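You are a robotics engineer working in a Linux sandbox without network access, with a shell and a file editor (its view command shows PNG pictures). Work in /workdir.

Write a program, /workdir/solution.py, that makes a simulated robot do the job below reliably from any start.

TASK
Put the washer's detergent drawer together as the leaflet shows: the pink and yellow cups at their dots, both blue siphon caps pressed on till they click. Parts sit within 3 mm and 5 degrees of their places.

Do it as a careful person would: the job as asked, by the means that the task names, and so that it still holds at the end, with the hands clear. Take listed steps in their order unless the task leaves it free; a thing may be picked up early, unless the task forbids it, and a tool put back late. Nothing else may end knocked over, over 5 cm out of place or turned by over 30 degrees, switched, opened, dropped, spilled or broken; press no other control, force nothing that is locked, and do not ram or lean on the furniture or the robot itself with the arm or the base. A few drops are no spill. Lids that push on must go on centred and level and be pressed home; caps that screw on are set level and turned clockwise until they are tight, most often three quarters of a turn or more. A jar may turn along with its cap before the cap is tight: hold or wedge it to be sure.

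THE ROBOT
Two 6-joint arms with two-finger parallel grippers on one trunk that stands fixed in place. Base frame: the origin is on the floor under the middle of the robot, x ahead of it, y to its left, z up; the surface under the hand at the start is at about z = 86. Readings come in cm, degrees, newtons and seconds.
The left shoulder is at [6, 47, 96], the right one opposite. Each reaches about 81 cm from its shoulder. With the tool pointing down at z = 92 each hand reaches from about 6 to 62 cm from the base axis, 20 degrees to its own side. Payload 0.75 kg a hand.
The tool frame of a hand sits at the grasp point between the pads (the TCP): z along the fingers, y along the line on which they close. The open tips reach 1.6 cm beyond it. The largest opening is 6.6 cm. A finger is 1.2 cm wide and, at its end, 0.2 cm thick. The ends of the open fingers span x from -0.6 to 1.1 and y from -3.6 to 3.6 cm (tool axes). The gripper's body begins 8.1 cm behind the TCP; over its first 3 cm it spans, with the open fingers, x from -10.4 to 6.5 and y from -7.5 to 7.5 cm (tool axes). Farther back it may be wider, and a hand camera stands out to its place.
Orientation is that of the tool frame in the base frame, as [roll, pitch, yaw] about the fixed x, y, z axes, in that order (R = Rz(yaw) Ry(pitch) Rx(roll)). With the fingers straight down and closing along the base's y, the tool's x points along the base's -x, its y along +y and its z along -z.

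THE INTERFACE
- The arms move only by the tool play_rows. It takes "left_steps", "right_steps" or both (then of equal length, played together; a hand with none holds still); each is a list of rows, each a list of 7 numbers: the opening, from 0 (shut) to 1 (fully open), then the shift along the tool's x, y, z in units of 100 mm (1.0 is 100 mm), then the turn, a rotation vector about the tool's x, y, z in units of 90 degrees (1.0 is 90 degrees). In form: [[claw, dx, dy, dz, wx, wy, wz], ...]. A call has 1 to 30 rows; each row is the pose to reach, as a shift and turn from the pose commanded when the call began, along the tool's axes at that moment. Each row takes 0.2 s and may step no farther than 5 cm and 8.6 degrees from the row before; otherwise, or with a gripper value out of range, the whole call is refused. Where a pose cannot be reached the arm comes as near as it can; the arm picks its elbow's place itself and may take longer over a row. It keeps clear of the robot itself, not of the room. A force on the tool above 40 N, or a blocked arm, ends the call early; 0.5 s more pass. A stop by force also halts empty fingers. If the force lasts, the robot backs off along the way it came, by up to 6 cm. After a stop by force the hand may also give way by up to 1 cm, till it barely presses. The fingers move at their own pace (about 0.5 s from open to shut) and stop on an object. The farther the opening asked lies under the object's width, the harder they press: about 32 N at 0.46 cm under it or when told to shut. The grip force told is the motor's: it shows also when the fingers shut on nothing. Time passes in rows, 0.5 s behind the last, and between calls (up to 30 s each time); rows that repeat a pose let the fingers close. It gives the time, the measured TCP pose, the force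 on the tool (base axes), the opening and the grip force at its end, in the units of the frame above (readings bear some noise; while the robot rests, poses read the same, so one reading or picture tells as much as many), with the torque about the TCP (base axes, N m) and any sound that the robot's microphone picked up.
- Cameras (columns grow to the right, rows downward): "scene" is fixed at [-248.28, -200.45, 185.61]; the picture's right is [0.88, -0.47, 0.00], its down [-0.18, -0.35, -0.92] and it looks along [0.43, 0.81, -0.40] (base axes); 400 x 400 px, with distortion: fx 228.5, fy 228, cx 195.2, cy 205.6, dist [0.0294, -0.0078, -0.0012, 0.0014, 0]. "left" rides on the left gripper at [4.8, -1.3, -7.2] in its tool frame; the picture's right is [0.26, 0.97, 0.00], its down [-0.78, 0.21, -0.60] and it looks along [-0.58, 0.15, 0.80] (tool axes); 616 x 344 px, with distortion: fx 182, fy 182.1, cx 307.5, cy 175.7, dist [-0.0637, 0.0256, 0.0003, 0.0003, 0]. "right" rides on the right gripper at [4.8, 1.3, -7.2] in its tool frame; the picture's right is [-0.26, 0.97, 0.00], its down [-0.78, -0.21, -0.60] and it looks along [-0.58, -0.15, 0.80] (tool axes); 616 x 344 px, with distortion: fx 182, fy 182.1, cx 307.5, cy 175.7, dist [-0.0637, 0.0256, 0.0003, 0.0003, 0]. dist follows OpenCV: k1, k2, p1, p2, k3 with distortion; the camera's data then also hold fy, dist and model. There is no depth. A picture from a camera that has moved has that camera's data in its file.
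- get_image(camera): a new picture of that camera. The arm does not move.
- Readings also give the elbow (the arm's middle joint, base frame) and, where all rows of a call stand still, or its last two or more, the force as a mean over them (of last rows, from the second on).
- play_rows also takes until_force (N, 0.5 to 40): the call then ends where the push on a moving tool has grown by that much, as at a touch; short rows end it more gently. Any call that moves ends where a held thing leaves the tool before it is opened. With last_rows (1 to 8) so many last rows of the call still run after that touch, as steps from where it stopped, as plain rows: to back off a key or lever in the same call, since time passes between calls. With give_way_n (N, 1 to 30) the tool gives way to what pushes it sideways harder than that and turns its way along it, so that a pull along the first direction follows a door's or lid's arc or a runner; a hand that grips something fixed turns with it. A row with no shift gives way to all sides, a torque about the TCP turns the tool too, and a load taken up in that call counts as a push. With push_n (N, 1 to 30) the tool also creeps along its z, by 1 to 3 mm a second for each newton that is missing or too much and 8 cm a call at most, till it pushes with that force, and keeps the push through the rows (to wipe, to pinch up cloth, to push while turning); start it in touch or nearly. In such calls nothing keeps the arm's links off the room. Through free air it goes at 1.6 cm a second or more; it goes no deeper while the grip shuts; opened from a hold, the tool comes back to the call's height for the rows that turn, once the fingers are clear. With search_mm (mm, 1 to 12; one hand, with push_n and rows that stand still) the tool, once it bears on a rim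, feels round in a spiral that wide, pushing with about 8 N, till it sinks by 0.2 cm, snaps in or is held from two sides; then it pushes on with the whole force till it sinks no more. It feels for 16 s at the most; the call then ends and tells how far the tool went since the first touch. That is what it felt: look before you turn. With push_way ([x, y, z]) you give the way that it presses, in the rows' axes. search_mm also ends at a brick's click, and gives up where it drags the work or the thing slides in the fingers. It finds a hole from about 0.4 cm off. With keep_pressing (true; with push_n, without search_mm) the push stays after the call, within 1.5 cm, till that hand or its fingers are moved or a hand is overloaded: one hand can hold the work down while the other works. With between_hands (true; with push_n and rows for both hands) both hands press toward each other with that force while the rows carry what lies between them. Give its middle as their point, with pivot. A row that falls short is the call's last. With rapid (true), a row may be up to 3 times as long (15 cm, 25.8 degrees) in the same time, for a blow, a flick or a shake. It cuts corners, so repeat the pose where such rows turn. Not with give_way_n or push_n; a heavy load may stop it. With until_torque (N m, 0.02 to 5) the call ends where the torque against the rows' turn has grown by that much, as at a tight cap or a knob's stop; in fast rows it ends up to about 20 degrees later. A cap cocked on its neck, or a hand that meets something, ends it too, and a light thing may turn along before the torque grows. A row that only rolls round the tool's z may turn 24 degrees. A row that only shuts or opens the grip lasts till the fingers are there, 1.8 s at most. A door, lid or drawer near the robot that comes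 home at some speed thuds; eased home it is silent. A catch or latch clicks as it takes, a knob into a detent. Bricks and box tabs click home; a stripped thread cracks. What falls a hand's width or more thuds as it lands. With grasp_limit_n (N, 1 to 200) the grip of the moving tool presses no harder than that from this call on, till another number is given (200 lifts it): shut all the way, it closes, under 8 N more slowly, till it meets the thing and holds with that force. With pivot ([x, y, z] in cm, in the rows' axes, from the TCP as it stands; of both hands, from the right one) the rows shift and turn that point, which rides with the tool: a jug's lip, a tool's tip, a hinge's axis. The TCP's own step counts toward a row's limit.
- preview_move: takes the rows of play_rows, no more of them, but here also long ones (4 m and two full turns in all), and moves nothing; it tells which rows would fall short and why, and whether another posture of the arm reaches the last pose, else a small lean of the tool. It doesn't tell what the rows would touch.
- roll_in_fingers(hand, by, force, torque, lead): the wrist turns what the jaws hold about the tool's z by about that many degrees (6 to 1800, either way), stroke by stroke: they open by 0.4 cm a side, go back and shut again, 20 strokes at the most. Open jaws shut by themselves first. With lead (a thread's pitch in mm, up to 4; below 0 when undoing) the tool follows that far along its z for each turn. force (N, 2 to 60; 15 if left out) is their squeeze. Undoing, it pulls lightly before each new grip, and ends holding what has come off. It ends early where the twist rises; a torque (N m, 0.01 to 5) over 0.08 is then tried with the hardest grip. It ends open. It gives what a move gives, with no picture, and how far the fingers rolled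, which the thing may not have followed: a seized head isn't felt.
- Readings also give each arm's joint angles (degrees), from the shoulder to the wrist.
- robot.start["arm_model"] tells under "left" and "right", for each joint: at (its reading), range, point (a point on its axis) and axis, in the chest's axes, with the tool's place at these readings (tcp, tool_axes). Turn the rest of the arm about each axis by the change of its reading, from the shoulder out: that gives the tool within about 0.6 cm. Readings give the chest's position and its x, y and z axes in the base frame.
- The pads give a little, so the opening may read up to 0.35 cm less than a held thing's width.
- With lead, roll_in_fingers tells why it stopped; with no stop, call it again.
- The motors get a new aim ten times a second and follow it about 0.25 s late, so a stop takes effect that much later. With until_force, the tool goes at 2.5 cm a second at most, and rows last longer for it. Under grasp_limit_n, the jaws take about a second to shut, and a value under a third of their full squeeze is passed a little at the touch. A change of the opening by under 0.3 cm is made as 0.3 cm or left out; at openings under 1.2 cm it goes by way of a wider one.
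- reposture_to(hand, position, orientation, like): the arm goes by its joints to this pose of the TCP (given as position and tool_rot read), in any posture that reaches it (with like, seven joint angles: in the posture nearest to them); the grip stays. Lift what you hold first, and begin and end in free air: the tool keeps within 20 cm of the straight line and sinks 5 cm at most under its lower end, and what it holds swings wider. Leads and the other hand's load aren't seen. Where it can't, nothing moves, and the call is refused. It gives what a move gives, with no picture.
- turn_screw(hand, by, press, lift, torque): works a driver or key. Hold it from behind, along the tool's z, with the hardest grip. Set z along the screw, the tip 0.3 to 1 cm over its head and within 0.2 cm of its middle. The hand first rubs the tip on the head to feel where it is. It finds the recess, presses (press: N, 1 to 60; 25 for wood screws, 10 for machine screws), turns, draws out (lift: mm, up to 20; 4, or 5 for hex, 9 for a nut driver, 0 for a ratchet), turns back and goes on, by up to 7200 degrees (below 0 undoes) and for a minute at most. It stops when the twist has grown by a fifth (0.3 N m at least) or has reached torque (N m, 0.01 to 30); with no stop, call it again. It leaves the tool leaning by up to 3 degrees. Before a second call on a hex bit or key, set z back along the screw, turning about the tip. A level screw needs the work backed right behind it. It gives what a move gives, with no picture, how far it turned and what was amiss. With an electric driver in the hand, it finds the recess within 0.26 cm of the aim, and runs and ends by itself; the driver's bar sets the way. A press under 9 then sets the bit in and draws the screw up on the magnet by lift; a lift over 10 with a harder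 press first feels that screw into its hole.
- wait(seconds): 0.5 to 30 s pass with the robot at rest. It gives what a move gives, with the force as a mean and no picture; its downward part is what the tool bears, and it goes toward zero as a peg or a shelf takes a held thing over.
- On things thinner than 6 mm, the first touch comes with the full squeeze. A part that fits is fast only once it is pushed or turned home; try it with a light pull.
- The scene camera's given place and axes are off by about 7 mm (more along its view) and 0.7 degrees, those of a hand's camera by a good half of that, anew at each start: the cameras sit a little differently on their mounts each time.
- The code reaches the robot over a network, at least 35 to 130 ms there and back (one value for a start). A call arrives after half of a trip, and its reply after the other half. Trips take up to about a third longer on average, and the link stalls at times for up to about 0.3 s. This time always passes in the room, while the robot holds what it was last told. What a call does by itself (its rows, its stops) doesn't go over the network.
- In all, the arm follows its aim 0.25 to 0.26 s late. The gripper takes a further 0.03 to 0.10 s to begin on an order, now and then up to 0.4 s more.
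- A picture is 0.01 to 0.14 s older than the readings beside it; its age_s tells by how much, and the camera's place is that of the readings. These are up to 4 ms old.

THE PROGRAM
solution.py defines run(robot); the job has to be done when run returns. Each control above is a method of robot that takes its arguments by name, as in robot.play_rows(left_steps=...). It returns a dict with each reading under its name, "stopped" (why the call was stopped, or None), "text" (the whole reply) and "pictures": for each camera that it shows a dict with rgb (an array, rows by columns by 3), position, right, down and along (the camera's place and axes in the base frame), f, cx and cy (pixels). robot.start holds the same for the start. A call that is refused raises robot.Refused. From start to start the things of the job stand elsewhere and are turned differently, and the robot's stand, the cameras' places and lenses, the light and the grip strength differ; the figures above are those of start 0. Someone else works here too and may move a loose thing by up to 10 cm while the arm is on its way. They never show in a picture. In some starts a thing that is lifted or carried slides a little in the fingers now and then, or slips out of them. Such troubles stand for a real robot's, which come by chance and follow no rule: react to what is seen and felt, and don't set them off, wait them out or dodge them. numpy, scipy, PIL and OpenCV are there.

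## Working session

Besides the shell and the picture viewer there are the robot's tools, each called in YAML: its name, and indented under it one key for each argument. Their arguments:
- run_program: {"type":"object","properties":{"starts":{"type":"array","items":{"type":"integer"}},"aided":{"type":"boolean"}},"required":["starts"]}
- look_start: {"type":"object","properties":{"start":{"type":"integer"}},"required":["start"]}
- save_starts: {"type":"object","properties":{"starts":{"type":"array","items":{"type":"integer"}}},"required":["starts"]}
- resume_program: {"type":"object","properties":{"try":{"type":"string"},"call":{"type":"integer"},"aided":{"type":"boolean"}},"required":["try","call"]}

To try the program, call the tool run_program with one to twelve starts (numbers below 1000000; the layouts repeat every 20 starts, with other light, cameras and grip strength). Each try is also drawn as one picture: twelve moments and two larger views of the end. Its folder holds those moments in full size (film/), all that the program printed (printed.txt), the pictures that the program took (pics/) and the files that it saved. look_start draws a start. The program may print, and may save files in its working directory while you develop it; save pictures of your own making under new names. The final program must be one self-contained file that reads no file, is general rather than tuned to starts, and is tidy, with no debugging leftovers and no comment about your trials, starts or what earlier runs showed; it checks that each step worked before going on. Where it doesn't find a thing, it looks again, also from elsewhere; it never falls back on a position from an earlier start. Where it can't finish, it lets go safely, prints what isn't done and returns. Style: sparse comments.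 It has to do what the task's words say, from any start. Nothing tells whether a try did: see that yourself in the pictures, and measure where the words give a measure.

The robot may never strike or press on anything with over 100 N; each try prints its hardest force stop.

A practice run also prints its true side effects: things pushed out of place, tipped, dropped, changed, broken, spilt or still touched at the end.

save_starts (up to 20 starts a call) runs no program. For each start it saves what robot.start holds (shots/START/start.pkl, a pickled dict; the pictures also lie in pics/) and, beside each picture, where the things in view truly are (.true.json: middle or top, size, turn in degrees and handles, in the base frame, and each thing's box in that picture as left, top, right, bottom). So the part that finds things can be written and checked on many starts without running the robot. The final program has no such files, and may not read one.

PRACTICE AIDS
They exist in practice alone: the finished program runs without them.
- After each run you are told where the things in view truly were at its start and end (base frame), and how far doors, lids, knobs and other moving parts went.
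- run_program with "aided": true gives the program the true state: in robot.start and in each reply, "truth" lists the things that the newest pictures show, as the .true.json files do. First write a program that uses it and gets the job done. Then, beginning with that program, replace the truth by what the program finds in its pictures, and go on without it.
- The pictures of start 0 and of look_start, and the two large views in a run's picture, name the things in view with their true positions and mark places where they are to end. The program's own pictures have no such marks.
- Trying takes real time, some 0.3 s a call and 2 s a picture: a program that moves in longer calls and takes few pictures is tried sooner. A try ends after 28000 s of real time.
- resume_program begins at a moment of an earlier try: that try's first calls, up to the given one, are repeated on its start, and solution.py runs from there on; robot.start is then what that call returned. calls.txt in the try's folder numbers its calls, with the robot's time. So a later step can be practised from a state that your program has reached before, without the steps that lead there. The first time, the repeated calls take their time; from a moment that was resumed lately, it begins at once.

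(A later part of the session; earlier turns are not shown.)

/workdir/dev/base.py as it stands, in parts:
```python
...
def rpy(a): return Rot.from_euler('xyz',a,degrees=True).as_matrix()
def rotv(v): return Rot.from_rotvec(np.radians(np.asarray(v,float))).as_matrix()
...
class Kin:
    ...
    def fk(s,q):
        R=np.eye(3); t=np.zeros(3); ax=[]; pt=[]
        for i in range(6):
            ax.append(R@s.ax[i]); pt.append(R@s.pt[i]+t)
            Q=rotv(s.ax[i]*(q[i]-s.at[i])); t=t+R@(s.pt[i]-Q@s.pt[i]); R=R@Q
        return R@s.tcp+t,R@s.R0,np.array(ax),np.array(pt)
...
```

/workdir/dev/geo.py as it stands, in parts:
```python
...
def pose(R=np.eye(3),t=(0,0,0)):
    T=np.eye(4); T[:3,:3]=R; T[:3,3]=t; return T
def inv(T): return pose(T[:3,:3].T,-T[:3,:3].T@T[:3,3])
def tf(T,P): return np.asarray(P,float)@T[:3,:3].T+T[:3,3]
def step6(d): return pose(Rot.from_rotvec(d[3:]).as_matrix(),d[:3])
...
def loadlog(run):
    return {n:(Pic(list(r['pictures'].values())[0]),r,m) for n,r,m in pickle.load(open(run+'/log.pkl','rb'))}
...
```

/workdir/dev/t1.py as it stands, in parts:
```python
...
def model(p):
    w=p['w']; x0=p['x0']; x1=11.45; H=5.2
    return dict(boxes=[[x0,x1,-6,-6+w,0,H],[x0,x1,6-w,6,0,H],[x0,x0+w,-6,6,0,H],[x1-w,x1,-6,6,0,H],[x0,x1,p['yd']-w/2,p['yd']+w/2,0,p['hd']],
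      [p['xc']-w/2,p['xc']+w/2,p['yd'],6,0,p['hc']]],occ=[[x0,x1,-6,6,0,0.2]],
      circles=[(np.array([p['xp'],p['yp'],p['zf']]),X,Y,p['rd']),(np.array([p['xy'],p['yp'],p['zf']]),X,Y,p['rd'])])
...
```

View /workdir/dev/v.png

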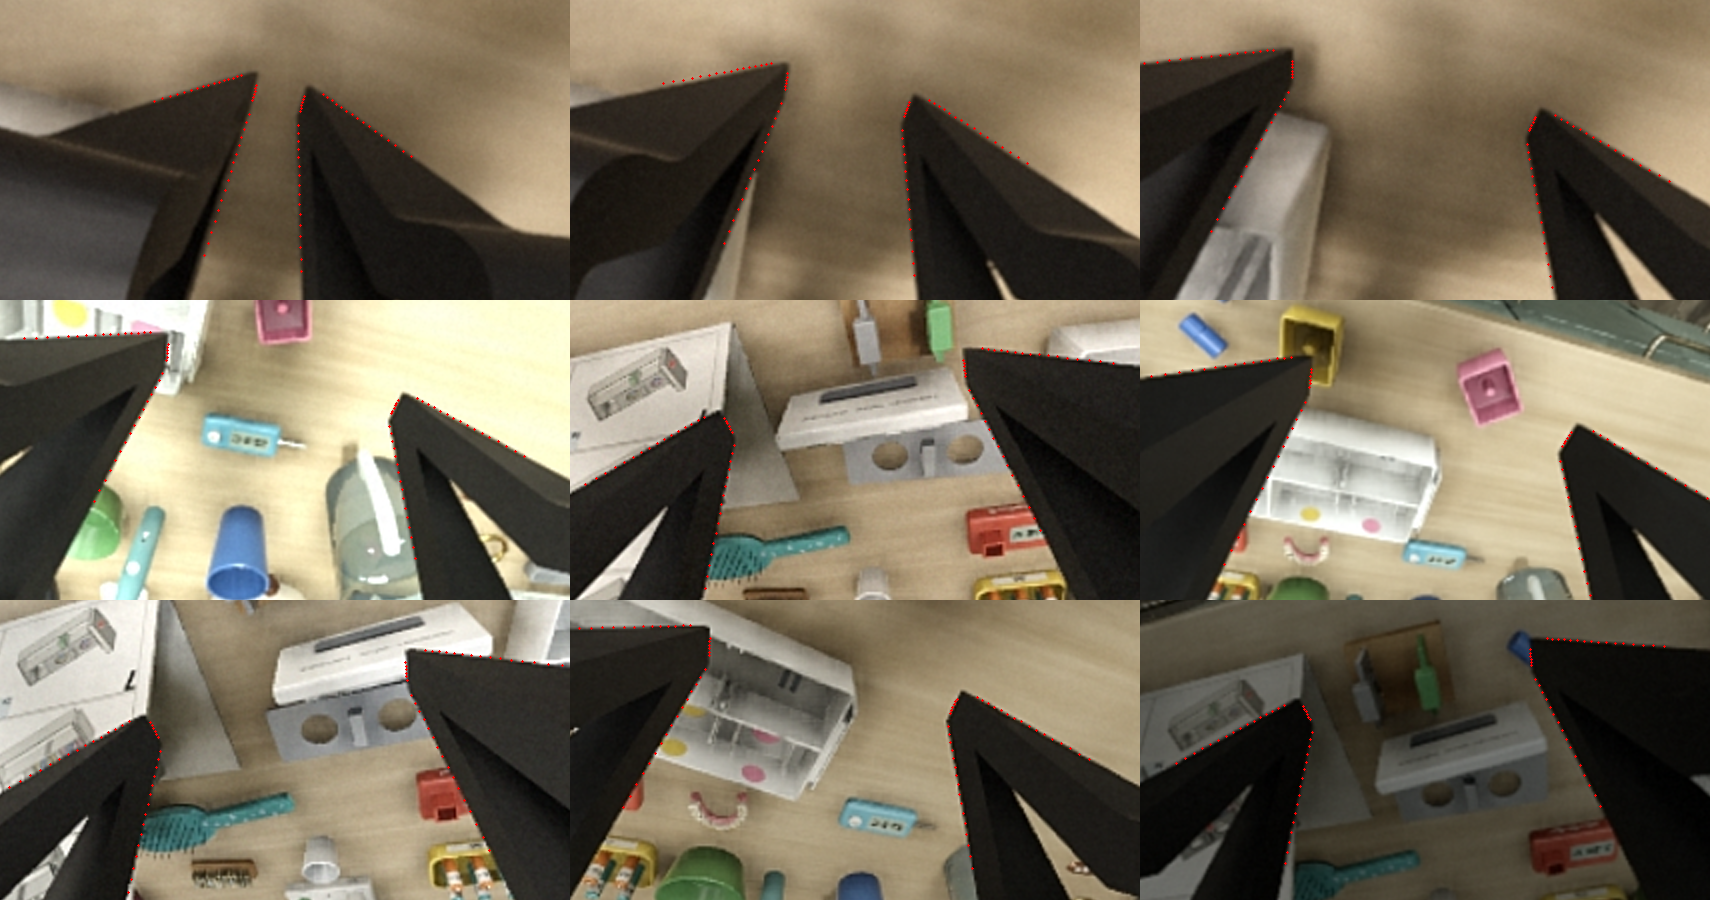

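```bash
cd /workdir; cat > dev/t4.py <<'EOF'
from bundle import *
log=loadlog('runs/005_start0')
names,Ts,par=pickle.load(open('dev/sh.pkl','rb'))
st=pickle.load(open('shots/0/start.pkl','rb')); K=Kin(st['arm_model']['left'])
data=[]
for n,T in zip(names,Ts):
    p,r,m=log[n]; Tr=pose(rpy(m['left_tool_rot']),m['left_position']); q=np.array(m['left_joint angles'])[K.idx]
    P,R,ax,pt=K.fk(q); print(n,q,(P-Tr[:3,3]).round(2),Rot.from_matrix(R@Tr[:3,:3].T).as_rotvec(degrees=True).round(2))
    data.append((p.T,T,ax,pt,Tr,q))
def res(x,flex):
    W=pose(rotv([0,0,88+x[12]]),[48.5+x[13],22.6+x[14],86]); out=[]
    for Tc,T,ax,pt,Tr,q in data:
        d=np.radians(x[:6]).copy()
        if flex:
            com=[(pt[1]+pt[2])/2,(pt[2]+pt[4])/2,(pt[4]+Tr[:3,3])/2]; ms=[.8,.8,1.0]
            for j,k in ((1,0),(2,1),(3,2),(4,2)):
                tq=sum(m*np.cross(c-pt[j],[0,0,-1])@ax[j] for c,m in zip(com[k:],ms[k:]))
                d[j]+=np.radians(x[14+j])*tq/30
        C=Tc@step6(np.r_[x[6:9],np.radians(x[9:12])])
        for j in range(5,-1,-1):
            Q=Rot.from_rotvec(ax[j]*d[j]).as_matrix(); C=pose(Q,pt[j]-Q@pt[j])@C
        E=(W@inv(T))@inv(C)
        out.append(np.r_[tf(E,Tr[:3,3])-Tr[:3,3],Rot.from_matrix(E[:3,:3]).as_rotvec(degrees=True)*.3])
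    return np.concatenate(out+[x[:6]*.01,x[6:9]*.05,x[9:12]*.1,x[12:15]*[.2,1,1],x[15:]*.02])
for flex in (0,1):
    s=least_squares(res,np.zeros(19),args=(flex,)); print(s.x.round(2)); print(s.fun[:66].reshape(-1,6).round(2))
EOF
python3 dev/t4.py
```

```text
sh-7 [ 33.8  56.6  13.6   7.1 118.9  36.5] [ 0.01  0.01 -0.02] [ 0.02  0.01 -0.01]
sh0 [ 27.4  38.9  49.    5.6 103.   28.3] [0.02 0.03 0.01] [ 0.   -0.02  0.03]
sh7 [20.3 31.2 62.3  4.3 97.9 20.5] [ 0.01  0.01 -0.03] [ 0.05  0.04 -0.03]
shhi [ 28.   43.9  23.9   6.4 121.8  30.6] [-0.02  0.02  0.01] [-0.01  0.01 -0.1 ]
shend1 [ 19.3  15.3  86.    0.   78.6 -40.5] [0.01 0.   0.03] [-0.04  0.02  0.05]
shend2 [ 10.2  12.1  93.9  15.7  71.6 -84.5] [-0.02  0.02  0.01] [-0.03 -0.01 -0.02]
shend3 [ 32.9  23.1  71.8  -8.2  89.8 -56.9] [-0.03 -0.04  0.03] [-0.02 -0.03  0.02]
shend4 [ 40.2  35.5  51.   -8.2  99.4 -50.7] [0.01 0.03 0.01] [-0.02 -0.    0.03]
shside [36.1 13.5 90.1 -9.7 64.5 38.5] [-0.01 -0.04 -0.  ] [-0.01 -0.03 -0.05]
shback [24.4 17.8 81.4  0.  80.  93.7] [ 0.01 -0.02  0.01] [-0.01  0.01  0.05]
shback2 [ 34.7  28.3  64.8  -0.3  86.3 104.5] [-0.03 -0.    0.03] [-0.    0.05  0.03]
[-0.86 -0.71  0.98  2.5  -1.66 -1.35  0.29 -0.01  0.09 -0.1  -0.11 -0.13
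  0.58  0.06 -0.07  0.    0.    0.    0.  ]
[[ 0.07 -0.11  0.   -0.05 -0.   -0.02]
 [-0.07  0.04 -0.07 -0.04  0.03 -0.01]
 [-0.02 -0.07 -0.12  0.39  0.04  0.05]
 [-0.03  0.09  0.15 -0.13 -0.11  0.  ]
 [ 0.07  0.04  0.03 -0.01  0.05 -0.01]
 [ 0.02  0.08  0.07  0.16 -0.08  0.02]
 [-0.01 -0.03 -0.05 -0.07  0.08  0.01]
 [-0.08  0.05 -0.04 -0.16  0.06  0.02]
 [ 0.08 -0.05  0.11 -0.05  0.14 -0.01]
 [-0.01  0.03 -0.01  0.07 -0.03 -0.01]
 [-0.07 -0.01 -0.05 -0.02  0.01 -0.03]]
[-0.86 -1.52 -2.24  2.5  -1.46 -1.36  0.29 -0.12  0.23 -0.06 -0.12 -0.14
  0.57  0.   -0.03  0.23  2.31  4.42 -1.22]
[[ 0.05 -0.14  0.01 -0.08  0.03 -0.03]
 [-0.06  0.01 -0.05 -0.08  0.03 -0.01]
 [-0.   -0.08 -0.15  0.36  0.05  0.06]
 [-0.03  0.07  0.09 -0.14 -0.05 -0.01]
 [ 0.07  0.06 -0.   -0.01  0.06 -0.01]
 [-0.01  0.04  0.04  0.05 -0.02  0.06]
 [ 0.03 -0.01 -0.05 -0.03  0.04 -0.01]
 [-0.04  0.06  0.   -0.14  0.01  0.01]
 [ 0.08 -0.01  0.15  0.01  0.11 -0.03]
 [-0.02  0.04 -0.02  0.09 -0.02 -0.01]
 [-0.07 -0.01  0.01 -0.02 -0.   -0.03]]
```

```bash
cd /workdir
mkdir -p src; cat > src/a_math.py <<'EOF'
import numpy as np
import cv2
from scipy.spatial.transform import Rotation

X, Y, Z = np.eye(3)


def unit(v):
    v = np.asarray(v, float)
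    return v / (np.linalg.norm(v, axis=-1, keepdims=True) + 1e-12)


def rot(axis, degrees):
    return cv2.Rodrigues(np.asarray(axis, float) * np.radians(degrees))[0]


def pose(R=np.eye(3), t=(0, 0, 0)):
    T = np.eye(4)
    T[:3, :3], T[:3, 3] = R, t
    return T


def shift(t):
    return pose(t=t)


def inv(T):
    return pose(T[:3, :3].T, -T[:3, :3].T @ T[:3, 3])


def apply(T, P):
    return np.asarray(P, float) @ T[:3, :3].T + T[:3, 3]


def exp6(d):
    """Pose from a shift (cm) and a rotation vector (degrees)."""
    return pose(rot(d[3:], 1.0), d[:3])


def log6(T):
    return np.r_[T[:3, 3], Rotation.from_matrix(T[:3, :3]).as_rotvec(degrees=True)]


def angle(a, b):
    return np.degrees(np.arccos(np.clip(unit(a) @ unit(b), -1, 1)))


def heading(T):
    return np.degrees(np.arctan2(T[1, 0], T[0, 0]))


def between(A, B, f):
    d = log6(inv(A) @ B)
    return A @ exp6(d * f)
EOF
cat > src/b_kin.py <<'EOF'


class Chain:
    """Closed-form kinematics of one arm; six joint angles in degrees."""
    USED = [0, 1, 3, 4, 5, 6]

    def __init__(self, model, chest):
        points, at = np.array(model['point']), model['at']
        self.shoulder = points[1] + np.round(chest)
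        self.sign = np.sign(model['axis'][0][2])
        self.limits = np.array(model['range'])[self.USED]
        upper = points[3] - points[1]
        self.upper = np.linalg.norm(upper)
        self.fore = np.linalg.norm(points[5] - points[3])
        self.hand = np.linalg.norm(model['tcp'] - points[5])
        out = rot(Z, self.sign * at[0])[:, 0]
        self.crook = np.degrees(np.arctan2(upper @ out, upper[2])) - at[1]

    def joints(self, q):
        """Elbow, wrist and tool pose."""
        base = rot(Z, self.sign * q[0])
        elbow = self.shoulder + self.upper * base @ rot(Y, q[1] + self.crook)[:, 2]
        R = base @ rot(Y, q[1] + q[2])
        wrist = elbow + self.fore * R[:, 2]
        R = R @ rot(Z, self.sign * q[3]) @ rot(Y, q[4]) @ rot(Z, self.sign * q[5])
        return elbow, wrist, pose(R, wrist + self.hand * R[:, 2])

    def fk(self, q):
        return self.joints(q)[2]

    def ik(self, T):
        w = T[:3, 3] - self.hand * T[:3, 2] - self.shoulder
        d = np.linalg.norm(w)
        c = (d * d - self.upper ** 2 - self.fore ** 2) / (2 * self.upper * self.fore)
        if abs(c) > 1:
            return None
        bend = np.arccos(c)
        lean = np.arctan2(np.hypot(w[0], w[1]), w[2]) - np.arctan2(self.fore * np.sin(bend), self.upper + self.fore * c)
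        yaw, lean, bend = np.degrees([np.arctan2(w[1], w[0]), lean, bend])
        R = (rot(Z, yaw) @ rot(Y, lean + bend)).T @ T[:3, :3]
        a, b, g = np.degrees([np.arctan2(R[1, 2], R[0, 2]), np.arccos(np.clip(R[2, 2], -1, 1)), np.arctan2(R[2, 1], -R[2, 0])])
        return np.array([self.sign * yaw, lean - self.crook, bend + self.crook, self.sign * a, b, self.sign * g])
EOF
cat > dev/e2.py <<'EOF'

import pickle, time
def run(robot):
    rng=np.random.default_rng(1)
    S=robot.start; data=[]; log=[]
    K={s:Chain(S['arm_model'][s],S['chest position']) for s in ('left','right')}
    def rd(r,s): return pose(Rotation.from_euler('xyz',r[s+'_tool_rot'],degrees=True).as_matrix(),r[s+'_position'])
    cmd={}; claw={'left':1,'right':1}
    for s in K:
        print(K[s].__dict__, K[s].ik(rd(S,s)).round(2), S[s+'_joint angles'])
        p=[32,22 if s=='left' else -16,110]
        t=time.time(); r=robot.reposture_to(hand=s,position=p,orientation=[180,0,180],like=S[s+'_joint angles']); print(r[s+'_position'],r[s+'_tool_rot'],r['time_s'],time.time()-t)
        cmd[s]=K[s].ik(pose(rot(Y,180),p))
    def go(q,tag,hold=0,cl=None):
        if cl is not None: claw.update(left=cl,right=cl)
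        n=int(max(1,*[np.ceil(np.abs(q[s]-cmd[s]).max()/4) for s in K])); n=min(n,30-hold)
        rows={}
        for s in K:
            T0=inv(K[s].fk(cmd[s]))
            rr=[[claw[s],*map(float,log6(T0@K[s].fk(cmd[s]+(q[s]-cmd[s])*k/n))/[10,10,10,90,90,90])] for k in range(1,n+1)]
            rows[s+'_steps']=rr+[rr[-1]]*hold
        r=robot.play_rows(**rows)
        for s in K:
            data.append((s,tag,r['time_s'],cmd[s].copy(),q[s].copy(),K[s].ik(rd(r,s)),r[s+'_wrist_force'],r['stopped'])); cmd[s]=q[s].copy()
        if r['stopped']: print(r['stopped'])
        return r
    for cl in (.8,.6,.4,.2,0,1):
        m=go(cmd,'claw',3,cl)
        for s in K: log.append((f'{s}{cl}',robot.get_image(camera=s),m))
    t=time.time()
    for pl,pr,tilt in (([34,25,102],[32,-14,102],0),([48,18,100],[45,-10,100],10),([53,12,99],[48,-12,99],28),([38,36,98],[28,-16,100],0)):
        q0={s:K[s].ik(pose(rot(Y,180-tilt),p)) for s,p in (('left',pl),('right',pr))}
        go(q0,'far'); 
        for sg in (1,-1):
            go({s:q0[s]+sg*1.5*np.array([1,-1,1,1,1,1]) for s in K},'wig')
            for k in range(3): go(cmd,'still')
        for k in range(10): go({s:cmd[s]+.2*np.array([1,-1,1,1,1,1]) for s in K},'ramp')
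        for k in range(10): go({s:cmd[s]-.2*np.array([1,-1,1,1,1,1]) for s in K},'ramp')
        for k in range(6): go({s:q0[s]+rng.choice([-1,1],6)*rng.uniform(.3,1.5,6) for s in K},'rand',2)
    print(time.time()-t)
    pickle.dump(data,open('data.pkl','wb')); pickle.dump(log,open('log.pkl','wb'))
EOF
cat src/a_math.py src/b_kin.py dev/e2.py > solution.py
```

```text
(no output)
```

run_program:
  starts: [1,16,9]
  aided: true

```text
start 1: the program ran to its end; ended at 147 s after 160 calls; force stops 0; side effects: wet hairbrush was pushed out of place; picture: runs/008_start1/film.png
truly, at the start (base frame, cm): detergent drawer shell middle [42.5, 22.5, 88.6], turned -95.0 degrees; softener cup middle [40.3, 40.2, 87.7], turned -72.0 degrees; bleach cup middle [28.8, 28.1, 87.7], turned -85.0 degrees; liquid gate middle [32.0, 2.3, 89.4], turned -91.0 degrees; strainer plate middle [31.9, -2.3, 89.4], turned -91.0 degrees; cup cover middle [45.2, 0.8, 87.2], turned -95.0 degrees; front panel middle [38.3, -3.4, 89.5], turned 0.0 degrees; siphon cap middle [26.4, 14.9, 86.9], turned -122.0 degrees; siphon cap middle [24.1, 7.1, 86.9], turned -16.0 degrees; drying block middle [32.0, 0.0, 86.8], turned -91.0 degrees; bath thermometer middle [55.0, 40.6, 86.8], turned -90.0 degrees; brush head middle [68.8, 30.0, 107.5], turned to -0.0 degrees (shut 0.0, open 360.0); water jug middle [58.6, 55.2, 94.0], turned -150.0 degrees; detergent drawer leaflet middle [39.1, -34.0, 99.3], turned -91.0 degrees; battery tester middle [57.0, 9.0, 87.9], turned -90.0 degrees; rinse cup middle [69.0, 41.5, 91.0], turned -90.0 degrees
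truly, at the end (base frame, cm): detergent drawer shell middle [42.5, 22.5, 88.6], turned -95.0 degrees; softener cup middle [40.3, 40.2, 87.7], turned -72.0 degrees; bleach cup middle [28.8, 28.1, 87.7], turned -85.0 degrees; liquid gate middle [32.0, 2.3, 89.4], turned -91.0 degrees; strainer plate middle [31.9, -2.3, 89.4], turned -91.0 degrees; cup cover middle [45.2, 0.8, 87.2], turned -95.0 degrees; front panel middle [38.7, -2.6, 89.5], turned 3.0 degrees; siphon cap middle [26.4, 14.9, 86.9], turned -122.0 degrees; siphon cap middle [24.1, 7.1, 86.9], turned -16.0 degrees; drying block middle [32.0, 0.0, 86.8], turned -91.0 degrees; bath thermometer middle [55.0, 40.6, 86.8], turned -90.0 degrees; detergent drawer leaflet middle [47.8, -32.9, 99.3], turned -112.0 degrees; denture middle [58.8, 22.2, 86.7], turned -75.0 degrees; water jug middle [58.6, 55.2, 94.0], turned -150.0 degrees; rinse cup middle [69.0, 41.5, 91.0], turned -90.0 degrees; top middle right bench drawer middle [44.0, 18.4, 71.1], slid to 0.0 (shut 0.0, open 36.8)
truly, parts that move: brush head turns from 0 (shut) to 360 (open) degrees: -0 at the start, -0 to -0 on the way, -0 at the end; top middle right bench drawer slides from 0 (shut) to 368 (open) mm: 0 at the start, 0 to 0 on the way, 0 at the end; thermometer button slides from 0 (shut) to 4 (open) mm: -0 at the start, -0 to -0 on the way, -0 at the end
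{'shoulder': array([ 6., 47., 96.]), 'sign': np.float64(-1.0), 'limits': array([[-175.,  175.],
       [-104.,   70.],
       [   2.,  178.],
       [-175.,  175.],
       [-105.,  126.],
       [-175.,  175.]]), 'upper': np.float64(30.588378512108157), 'fore': np.float64(29.998604967564738), 'hand': np.float64(19.974298485804198), 'crook': np.float64(11.230512599972116)} [ 1.5290e+01 -4.3500e+00  8.1280e+01 -1.0000e-01  1.0423e+02  1.5160e+01] [15.3, -4.4, 0.0, 81.3, -0.1, 104.3, 15.1]
[32.09, 22.11, 109.78] [179.8, -0.4, 179.9] 1.4 0.8372273445129395
{'shoulder': array([  6., -47.,  96.]), 'sign': np.float64(1.0), 'limits': array([[-175.,  175.],
       [-104.,   70.],
       [   2.,  178.],
       [-175.,  175.],
       [-105.,  126.],
       [-175.,  175.]]), 'upper': np.float64(30.584393078823716), 'fore': np.float64(30.002408236673272), 'hand': np.float64(19.975740286657715), 'crook': np.float64(11.228689583732717)} [ 6.3290e+01  4.0500e+01  2.4150e+01 -2.0000e-02  1.1669e+02  6.2780e+01] [63.3, 40.6, 0.0, 24.0, 0.1, 116.8, 62.8]
[32.11, -15.6, 108.82] [-178.7, -1.2, -179.9] 3.1 1.0040359497070312
94.96188759803772

start 16: the program ran to its end; ended at 144 s after 160 calls; force stops 0; side effects: none; picture: runs/008_start16/film.png
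truly, at the start (base frame, cm): detergent drawer shell middle [42.8, 16.8, 88.6], turned -94.0 degrees; softener cup middle [30.7, 29.0, 87.7], turned -120.0 degrees; bleach cup middle [30.5, 13.6, 87.7], turned -90.0 degrees; liquid gate middle [32.0, -12.8, 89.4], turned -90.0 degrees; strainer plate middle [32.1, -17.4, 89.4], turned -90.0 degrees; cup cover middle [45.9, -11.4, 87.2], turned -92.0 degrees; front panel middle [39.1, -11.8, 89.5], turned 5.0 degrees; siphon cap middle [27.2, 3.0, 87.8], turned -98.0 degrees; siphon cap middle [32.8, -4.3, 86.9], turned -139.0 degrees; drying block middle [32.0, -15.1, 86.8], turned -90.0 degrees; bath thermometer middle [55.0, 30.6, 86.8], turned -90.0 degrees; denture middle [58.8, 12.2, 86.7], turned -75.0 degrees; brush head middle [68.8, 20.0, 107.5], turned to -0.0 degrees (shut 0.0, open 360.0); water jug middle [58.6, 45.2, 94.0], turned -150.0 degrees; detergent drawer leaflet middle [38.4, -43.7, 99.3], turned -90.0 degrees; electric toothbrush middle [70.0, 20.0, 97.2], turned -90.0 degrees
truly, at the end (base frame, cm): detergent drawer shell middle [42.8, 16.8, 88.6], turned -94.0 degrees; softener cup middle [30.7, 29.0, 87.7], turned -120.0 degrees; bleach cup middle [30.5, 13.6, 87.7], turned -90.0 degrees; liquid gate middle [32.0, -12.8, 89.4], turned -90.0 degrees; strainer plate middle [32.1, -17.4, 89.4], turned -90.0 degrees; cup cover middle [45.9, -11.4, 87.2], turned -92.0 degrees; front panel middle [39.1, -11.8, 89.5], turned 5.0 degrees; siphon cap middle [27.2, 3.0, 87.8], turned -98.0 degrees; siphon cap middle [32.8, -4.3, 86.9], turned -139.0 degrees; drying block middle [32.0, -15.1, 86.8], turned -90.0 degrees; bath thermometer middle [55.0, 30.6, 86.8], turned -90.0 degrees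; water jug middle [58.6, 45.2, 94.0], turned -150.0 degrees; detergent drawer leaflet middle [38.4, -43.7, 99.3], turned -90.0 degrees; rinse cup middle [69.0, 31.5, 91.0], turned -90.0 degrees; denture middle [58.8, 12.2, 86.7], turned -75.0 degrees; battery tester middle [57.0, -1.0, 87.9], turned -90.0 degrees
truly, parts that move: brush head turns from 0 (shut) to 360 (open) degrees: -0 at the start, -0 to -0 on the way, -0 at the end; thermometer button slides from 0 (shut) to 4 (open) mm: -0 at the start, -0 to -0 on the way, -0 at the end
{'shoulder': array([ 6., 47., 96.]), 'sign': np.float64(-1.0), 'limits': array([[-175.,  175.],
       [-104.,   70.],
       [   2.,  178.],
       [-175.,  175.],
       [-105.,  126.],
       [-175.,  175.]]), 'upper': np.float64(30.5828546738201), 'fore': np.float64(29.99381602930844), 'hand': np.float64(19.974458691038414), 'crook': np.float64(11.240073569047677)} [3.981e+01 4.910e+00 8.004e+01 4.000e-02 9.620e+01 3.971e+01] [39.8, 5.0, 0.0, 80.0, 0.1, 96.3, 39.7]
[32.38, 21.84, 109.11] [179.0, -1.0, 179.8] 0.9 0.5999259948730469
{'shoulder': array([  6., -47.,  96.]), 'sign': np.float64(1.0), 'limits': array([[-175.,  175.],
       [-104.,   70.],
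       [   2.,  178.],
       [-175.,  175.],
       [-105.,  126.],
       [-175.,  175.]]), 'upper': np.float64(30.587696873089353), 'fore': np.float64(30.00448299837876), 'hand': np.float64(19.974456187841508), 'crook': np.float64(11.220126754607154)} [5.989e+01 1.042e+01 7.279e+01 1.000e-02 9.796e+01 5.968e+01] [59.9, 10.5, 0.0, 72.7, 0.1, 98.0, 59.6]
[31.94, -16.06, 108.97] [-178.7, -0.9, 179.7] 1.9 0.5887227058410645
82.02713751792908

start 9: the program ran to its end; ended at 139 s after 160 calls; force stops 0; side effects: none; picture: runs/008_start9/film.png
truly, at the start (base frame, cm): detergent drawer shell middle [43.2, 9.5, 88.6], turned -99.0 degrees; softener cup middle [28.0, 23.3, 87.7], turned -139.0 degrees; bleach cup middle [28.1, 12.1, 87.7], turned -83.0 degrees; liquid gate middle [30.8, -12.5, 89.4], turned -78.0 degrees; strainer plate middle [31.8, -17.0, 89.4], turned -78.0 degrees; cup cover middle [45.7, -12.5, 87.2], turned -90.0 degrees; front panel middle [39.7, -13.1, 89.5], turned 0.0 degrees; siphon cap middle [30.2, 1.7, 86.9], turned -108.0 degrees; siphon cap middle [29.9, -5.1, 86.9], turned 129.0 degrees; drying block middle [31.3, -14.7, 86.8], turned -78.0 degrees; detergent drawer leaflet middle [38.4, -43.7, 99.3], turned -90.0 degrees; bath thermometer middle [55.0, 30.6, 86.8], turned -90.0 degrees; denture middle [58.8, 12.2, 86.7], turned -75.0 degrees; wet hairbrush middle [56.0, -30.1, 87.6], turned -84.0 degrees; battery tester middle [57.0, -1.0, 87.9], turned -90.0 degrees; brush head middle [68.8, 20.0, 107.5], turned to -0.0 degrees (shut 0.0, open 360.0)
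truly, at the end (base frame, cm): detergent drawer shell middle [48.2, 11.3, 88.6], turned -96.0 degrees; softener cup middle [28.0, 23.3, 87.7], turned -139.0 degrees; bleach cup middle [28.1, 12.1, 87.7], turned -83.0 degrees; liquid gate middle [30.8, -12.5, 89.4], turned -78.0 degrees; strainer plate middle [31.8, -17.0, 89.4], turned -78.0 degrees; cup cover middle [45.7, -12.5, 87.2], turned -90.0 degrees; front panel middle [39.7, -13.1, 89.5], turned 0.0 degrees; siphon cap middle [30.2, 1.7, 86.9], turned -108.0 degrees; siphon cap middle [29.9, -5.1, 86.9], turned 129.0 degrees; drying block middle [31.3, -14.7, 86.8], turned -78.0 degrees; bath thermometer middle [55.0, 30.6, 86.8], turned -90.0 degrees; water jug middle [58.6, 45.2, 94.0], turned -150.0 degrees; detergent drawer leaflet middle [38.4, -43.7, 99.3], turned -90.0 degrees; rinse cup middle [69.0, 31.5, 91.0], turned -90.0 degrees; denture middle [58.8, 12.2, 86.7], turned -75.0 degrees; top middle left bench drawer middle [44.0, 56.6, 71.1], slid to 0.0 (shut 0.0, open 36.8)
truly, parts that move: brush head turns from 0 (shut) to 360 (open) degrees: -0 at the start, -0 to -0 on the way, -0 at the end; thermometer button slides from 0 (shut) to 4 (open) mm: -0 at the start, -0 to -0 on the way, -0 at the end; top middle left bench drawer slides from 0 (shut) to 368 (open) mm: 0 at the start, 0 to 0 on the way, 0 at the end
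{'shoulder': array([ 6., 47., 96.]), 'sign': np.float64(-1.0), 'limits': array([[-175.,  175.],
       [-104.,   70.],
       [   2.,  178.],
       [-175.,  175.],
       [-105.,  126.],
       [-175.,  175.]]), 'upper': np.float64(30.58533635584216), 'fore': np.float64(30.00247489791467), 'hand': np.float64(19.974358562917608), 'crook': np.float64(11.223270378127346)} [50.28  8.38 75.53  0.1  97.22 50.09] [50.3, 8.4, 0.0, 75.4, 0.1, 97.3, 50.1]
[32.23, 21.67, 109.1] [179.3, -0.9, -179.9] 0.9 0.5490233898162842
{'shoulder': array([  6., -47.,  96.]), 'sign': np.float64(1.0), 'limits': array([[-175.,  175.],
       [-104.,   70.],
       [   2.,  178.],
       [-175.,  175.],
       [-105.,  126.],
       [-175.,  175.]]), 'upper': np.float64(30.58353315102753), 'fore': np.float64(29.99956999691829), 'hand': np.float64(19.974368575752276), 'crook': np.float64(11.238933123510325)} [5.023e+01 7.630e+00 7.655e+01 4.000e-02 9.702e+01 5.003e+01] [50.2, 7.6, 0.0, 76.5, 0.1, 97.1, 50.0]
[31.76, -16.06, 109.2] [-179.0, -0.9, -179.8] 1.8 0.5058503150939941
80.26122093200684
```

```bash
cd /workdir && ls -la . src dev runs && cat src/a_math.py src/b_kin.py
```

```text
.:
total 44
drwxr-xr-x  8 agent agent 4096 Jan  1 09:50 .
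drwxr-xr-x 22 root  root  4096 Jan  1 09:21 ..
drwxr-xr-x  2 agent agent 4096 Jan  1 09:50 dev
drwxr-xr-x  2 agent agent 4096 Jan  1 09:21 pics
drwxr-xr-x 11 agent agent 4096 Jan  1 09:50 runs
drwxr-xr-x 22 agent agent 4096 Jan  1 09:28 shots
-rw-r--r--  1 agent agent 5315 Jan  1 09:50 solution.py
drwxr-xr-x  2 agent agent 4096 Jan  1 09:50 src
drwxr-xr-x  3 agent agent 4096 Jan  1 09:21 start0

dev:
total 18380
drwxr-xr-x 2 agent agent    4096 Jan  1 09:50 .
drwxr-xr-x 8 agent agent    4096 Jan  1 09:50 ..
-rw-r--r-- 1 agent agent    2475 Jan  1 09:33 base.py
-rw-r--r-- 1 agent agent    5086 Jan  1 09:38 bundle.py
-rw-r--r-- 1 agent agent    2618 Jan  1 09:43 e1.py
-rw-r--r-- 1 agent agent    2324 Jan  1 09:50 e2.py
-rw-r--r-- 1 agent agent    3000 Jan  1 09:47 fing.py
-rw-r--r-- 1 agent agent    3605 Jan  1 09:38 geo.py
-rw-r--r-- 1 agent agent 2529347 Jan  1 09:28 m0.png
-rw-r--r-- 1 agent agent 2553300 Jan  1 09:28 m1.png
-rw-r--r-- 1 agent agent 2529030 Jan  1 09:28 m2.png
-rw-r--r-- 1 agent agent 2411553 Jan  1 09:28 m3.png
-rw-r--r-- 1 agent agent 2512815 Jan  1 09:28 m4.png
-rw-r--r-- 1 agent agent     713 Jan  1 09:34 mont.py
-rw-r--r-- 1 agent agent    2256 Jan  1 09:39 sh.pkl
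-rw-r--r-- 1 agent agent    1227 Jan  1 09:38 t1.py
-rw-r--r-- 1 agent agent     424 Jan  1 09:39 t2.py
-rw-r--r-- 1 agent agent     698 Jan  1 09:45 t3.py
-rw-r--r-- 1 agent agent    1454 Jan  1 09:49 t4.py
-rw-r--r-- 1 agent agent 1816775 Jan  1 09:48 v.png
-rw-r--r-- 1 agent agent 2596151 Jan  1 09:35 v2.png
-rw-r--r-- 1 agent agent 1795338 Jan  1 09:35 v3.png

runs:
total 44
drwxr-xr-x 11 agent agent 4096 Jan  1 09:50 .
drwxr-xr-x  8 agent agent 4096 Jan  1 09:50 ..
drwxr-xr-x  3 agent agent 4096 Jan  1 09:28 002_start1
drwxr-xr-x  4 agent agent 4096 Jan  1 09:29 003_start0
drwxr-xr-x  4 agent agent 4096 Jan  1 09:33 004_start0
drwxr-xr-x  4 agent agent 4096 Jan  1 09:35 005_start0
drwxr-xr-x  4 agent agent 4096 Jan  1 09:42 006_start11
drwxr-xr-x  4 agent agent 4096 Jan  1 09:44 007_start0
drwxr-xr-x  4 agent agent 4096 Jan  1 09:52 008_start1
drwxr-xr-x  4 agent agent 4096 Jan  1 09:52 008_start16
drwxr-xr-x  4 agent agent 4096 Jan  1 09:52 008_start9

src:
total 16
drwxr-xr-x 2 agent agent 4096 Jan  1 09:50 .
drwxr-xr-x 8 agent agent 4096 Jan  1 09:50 ..
-rw-r--r-- 1 agent agent 1042 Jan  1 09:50 a_math.py
-rw-r--r-- 1 agent agent 1949 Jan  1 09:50 b_kin.py
import numpy as np
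import cv2
from scipy.spatial.transform import Rotation

X, Y, Z = np.eye(3)


def unit(v):
    v = np.asarray(v, float)
    return v / (np.linalg.norm(v, axis=-1, keepdims=True) + 1e-12)


def rot(axis, degrees):
    return cv2.Rodrigues(np.asarray(axis, float) * np.radians(degrees))[0]


def pose(R=np.eye(3), t=(0, 0, 0)):
    T = np.eye(4)
    T[:3, :3], T[:3, 3] = R, t
    return T


def shift(t):
    return pose(t=t)


def inv(T):
    return pose(T[:3, :3].T, -T[:3, :3].T @ T[:3, 3])


def apply(T, P):
    return np.asarray(P, float) @ T[:3, :3].T + T[:3, 3]


def exp6(d):
    """Pose from a shift (cm) and a rotation vector (degrees)."""
    return pose(rot(d[3:], 1.0), d[:3])


def log6(T):
    return np.r_[T[:3, 3], Rotation.from_matrix(T[:3, :3]).as_rotvec(degrees=True)]


def angle(a, b):
    return np.degrees(np.arccos(np.clip(unit(a) @ unit(b), -1, 1)))


def heading(T):
    return np.degrees(np.arctan2(T[1, 0], T[0, 0]))


def between(A, B, f):
    d = log6(inv(A) @ B)
    return A @ exp6(d * f)


class Chain:
    """Closed-form kinematics of one arm; six joint angles in degrees."""
    USED = [0, 1, 3, 4, 5, 6]

    def __init__(self, model, chest):
        points, at = np.array(model['point']), model['at']
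        self.shoulder = points[1] + np.round(chest)
        self.sign = np.sign(model['axis'][0][2])
        self.limits = np.array(model['range'])[self.USED]
        upper = points[3] - points[1]
        self.upper = np.linalg.norm(upper)
        self.fore = np.linalg.norm(points[5] - points[3])
        self.hand = np.linalg.norm(model['tcp'] - points[5])
        out = rot(Z, self.sign * at[0])[:, 0]
        self.crook = np.degrees(np.arctan2(upper @ out, upper[2])) - at[1]

    def joints(self, q):
        """Elbow, wrist and tool pose."""
        base = rot(Z, self.sign * q[0])
        elbow = self.shoulder + self.upper * base @ rot(Y, q[1] + self.crook)[:, 2]
        R = base @ rot(Y, q[1] + q[2])
        wrist = elbow + self.fore * R[:, 2]
        R = R @ rot(Z, self.sign * q[3]) @ rot(Y, q[4]) @ rot(Z, self.sign * q[5])
        return elbow, wrist, pose(R, wrist + self.hand * R[:, 2])

    def fk(self, q):
        return self.joints(q)[2]

    def ik(self, T):
        w = T[:3, 3] - self.hand * T[:3, 2] - self.shoulder
        d = np.linalg.norm(w)
        c = (d * d - self.upper ** 2 - self.fore ** 2) / (2 * self.upper * self.fore)
        if abs(c) > 1:
            return None
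        bend = np.arccos(c)
        lean = np.arctan2(np.hypot(w[0], w[1]), w[2]) - np.arctan2(self.fore * np.sin(bend), self.upper + self.fore * c)
        yaw, lean, bend = np.degrees([np.arctan2(w[1], w[0]), lean, bend])
        R = (rot(Z, yaw) @ rot(Y, lean + bend)).T @ T[:3, :3]
        a, b, g = np.degrees([np.arctan2(R[1, 2], R[0, 2]), np.arccos(np.clip(R[2, 2], -1, 1)), np.arctan2(R[2, 1], -R[2, 0])])
        return np.array([self.sign * yaw, lean - self.crook, bend + self.crook, self.sign * a, b, self.sign * g])
```

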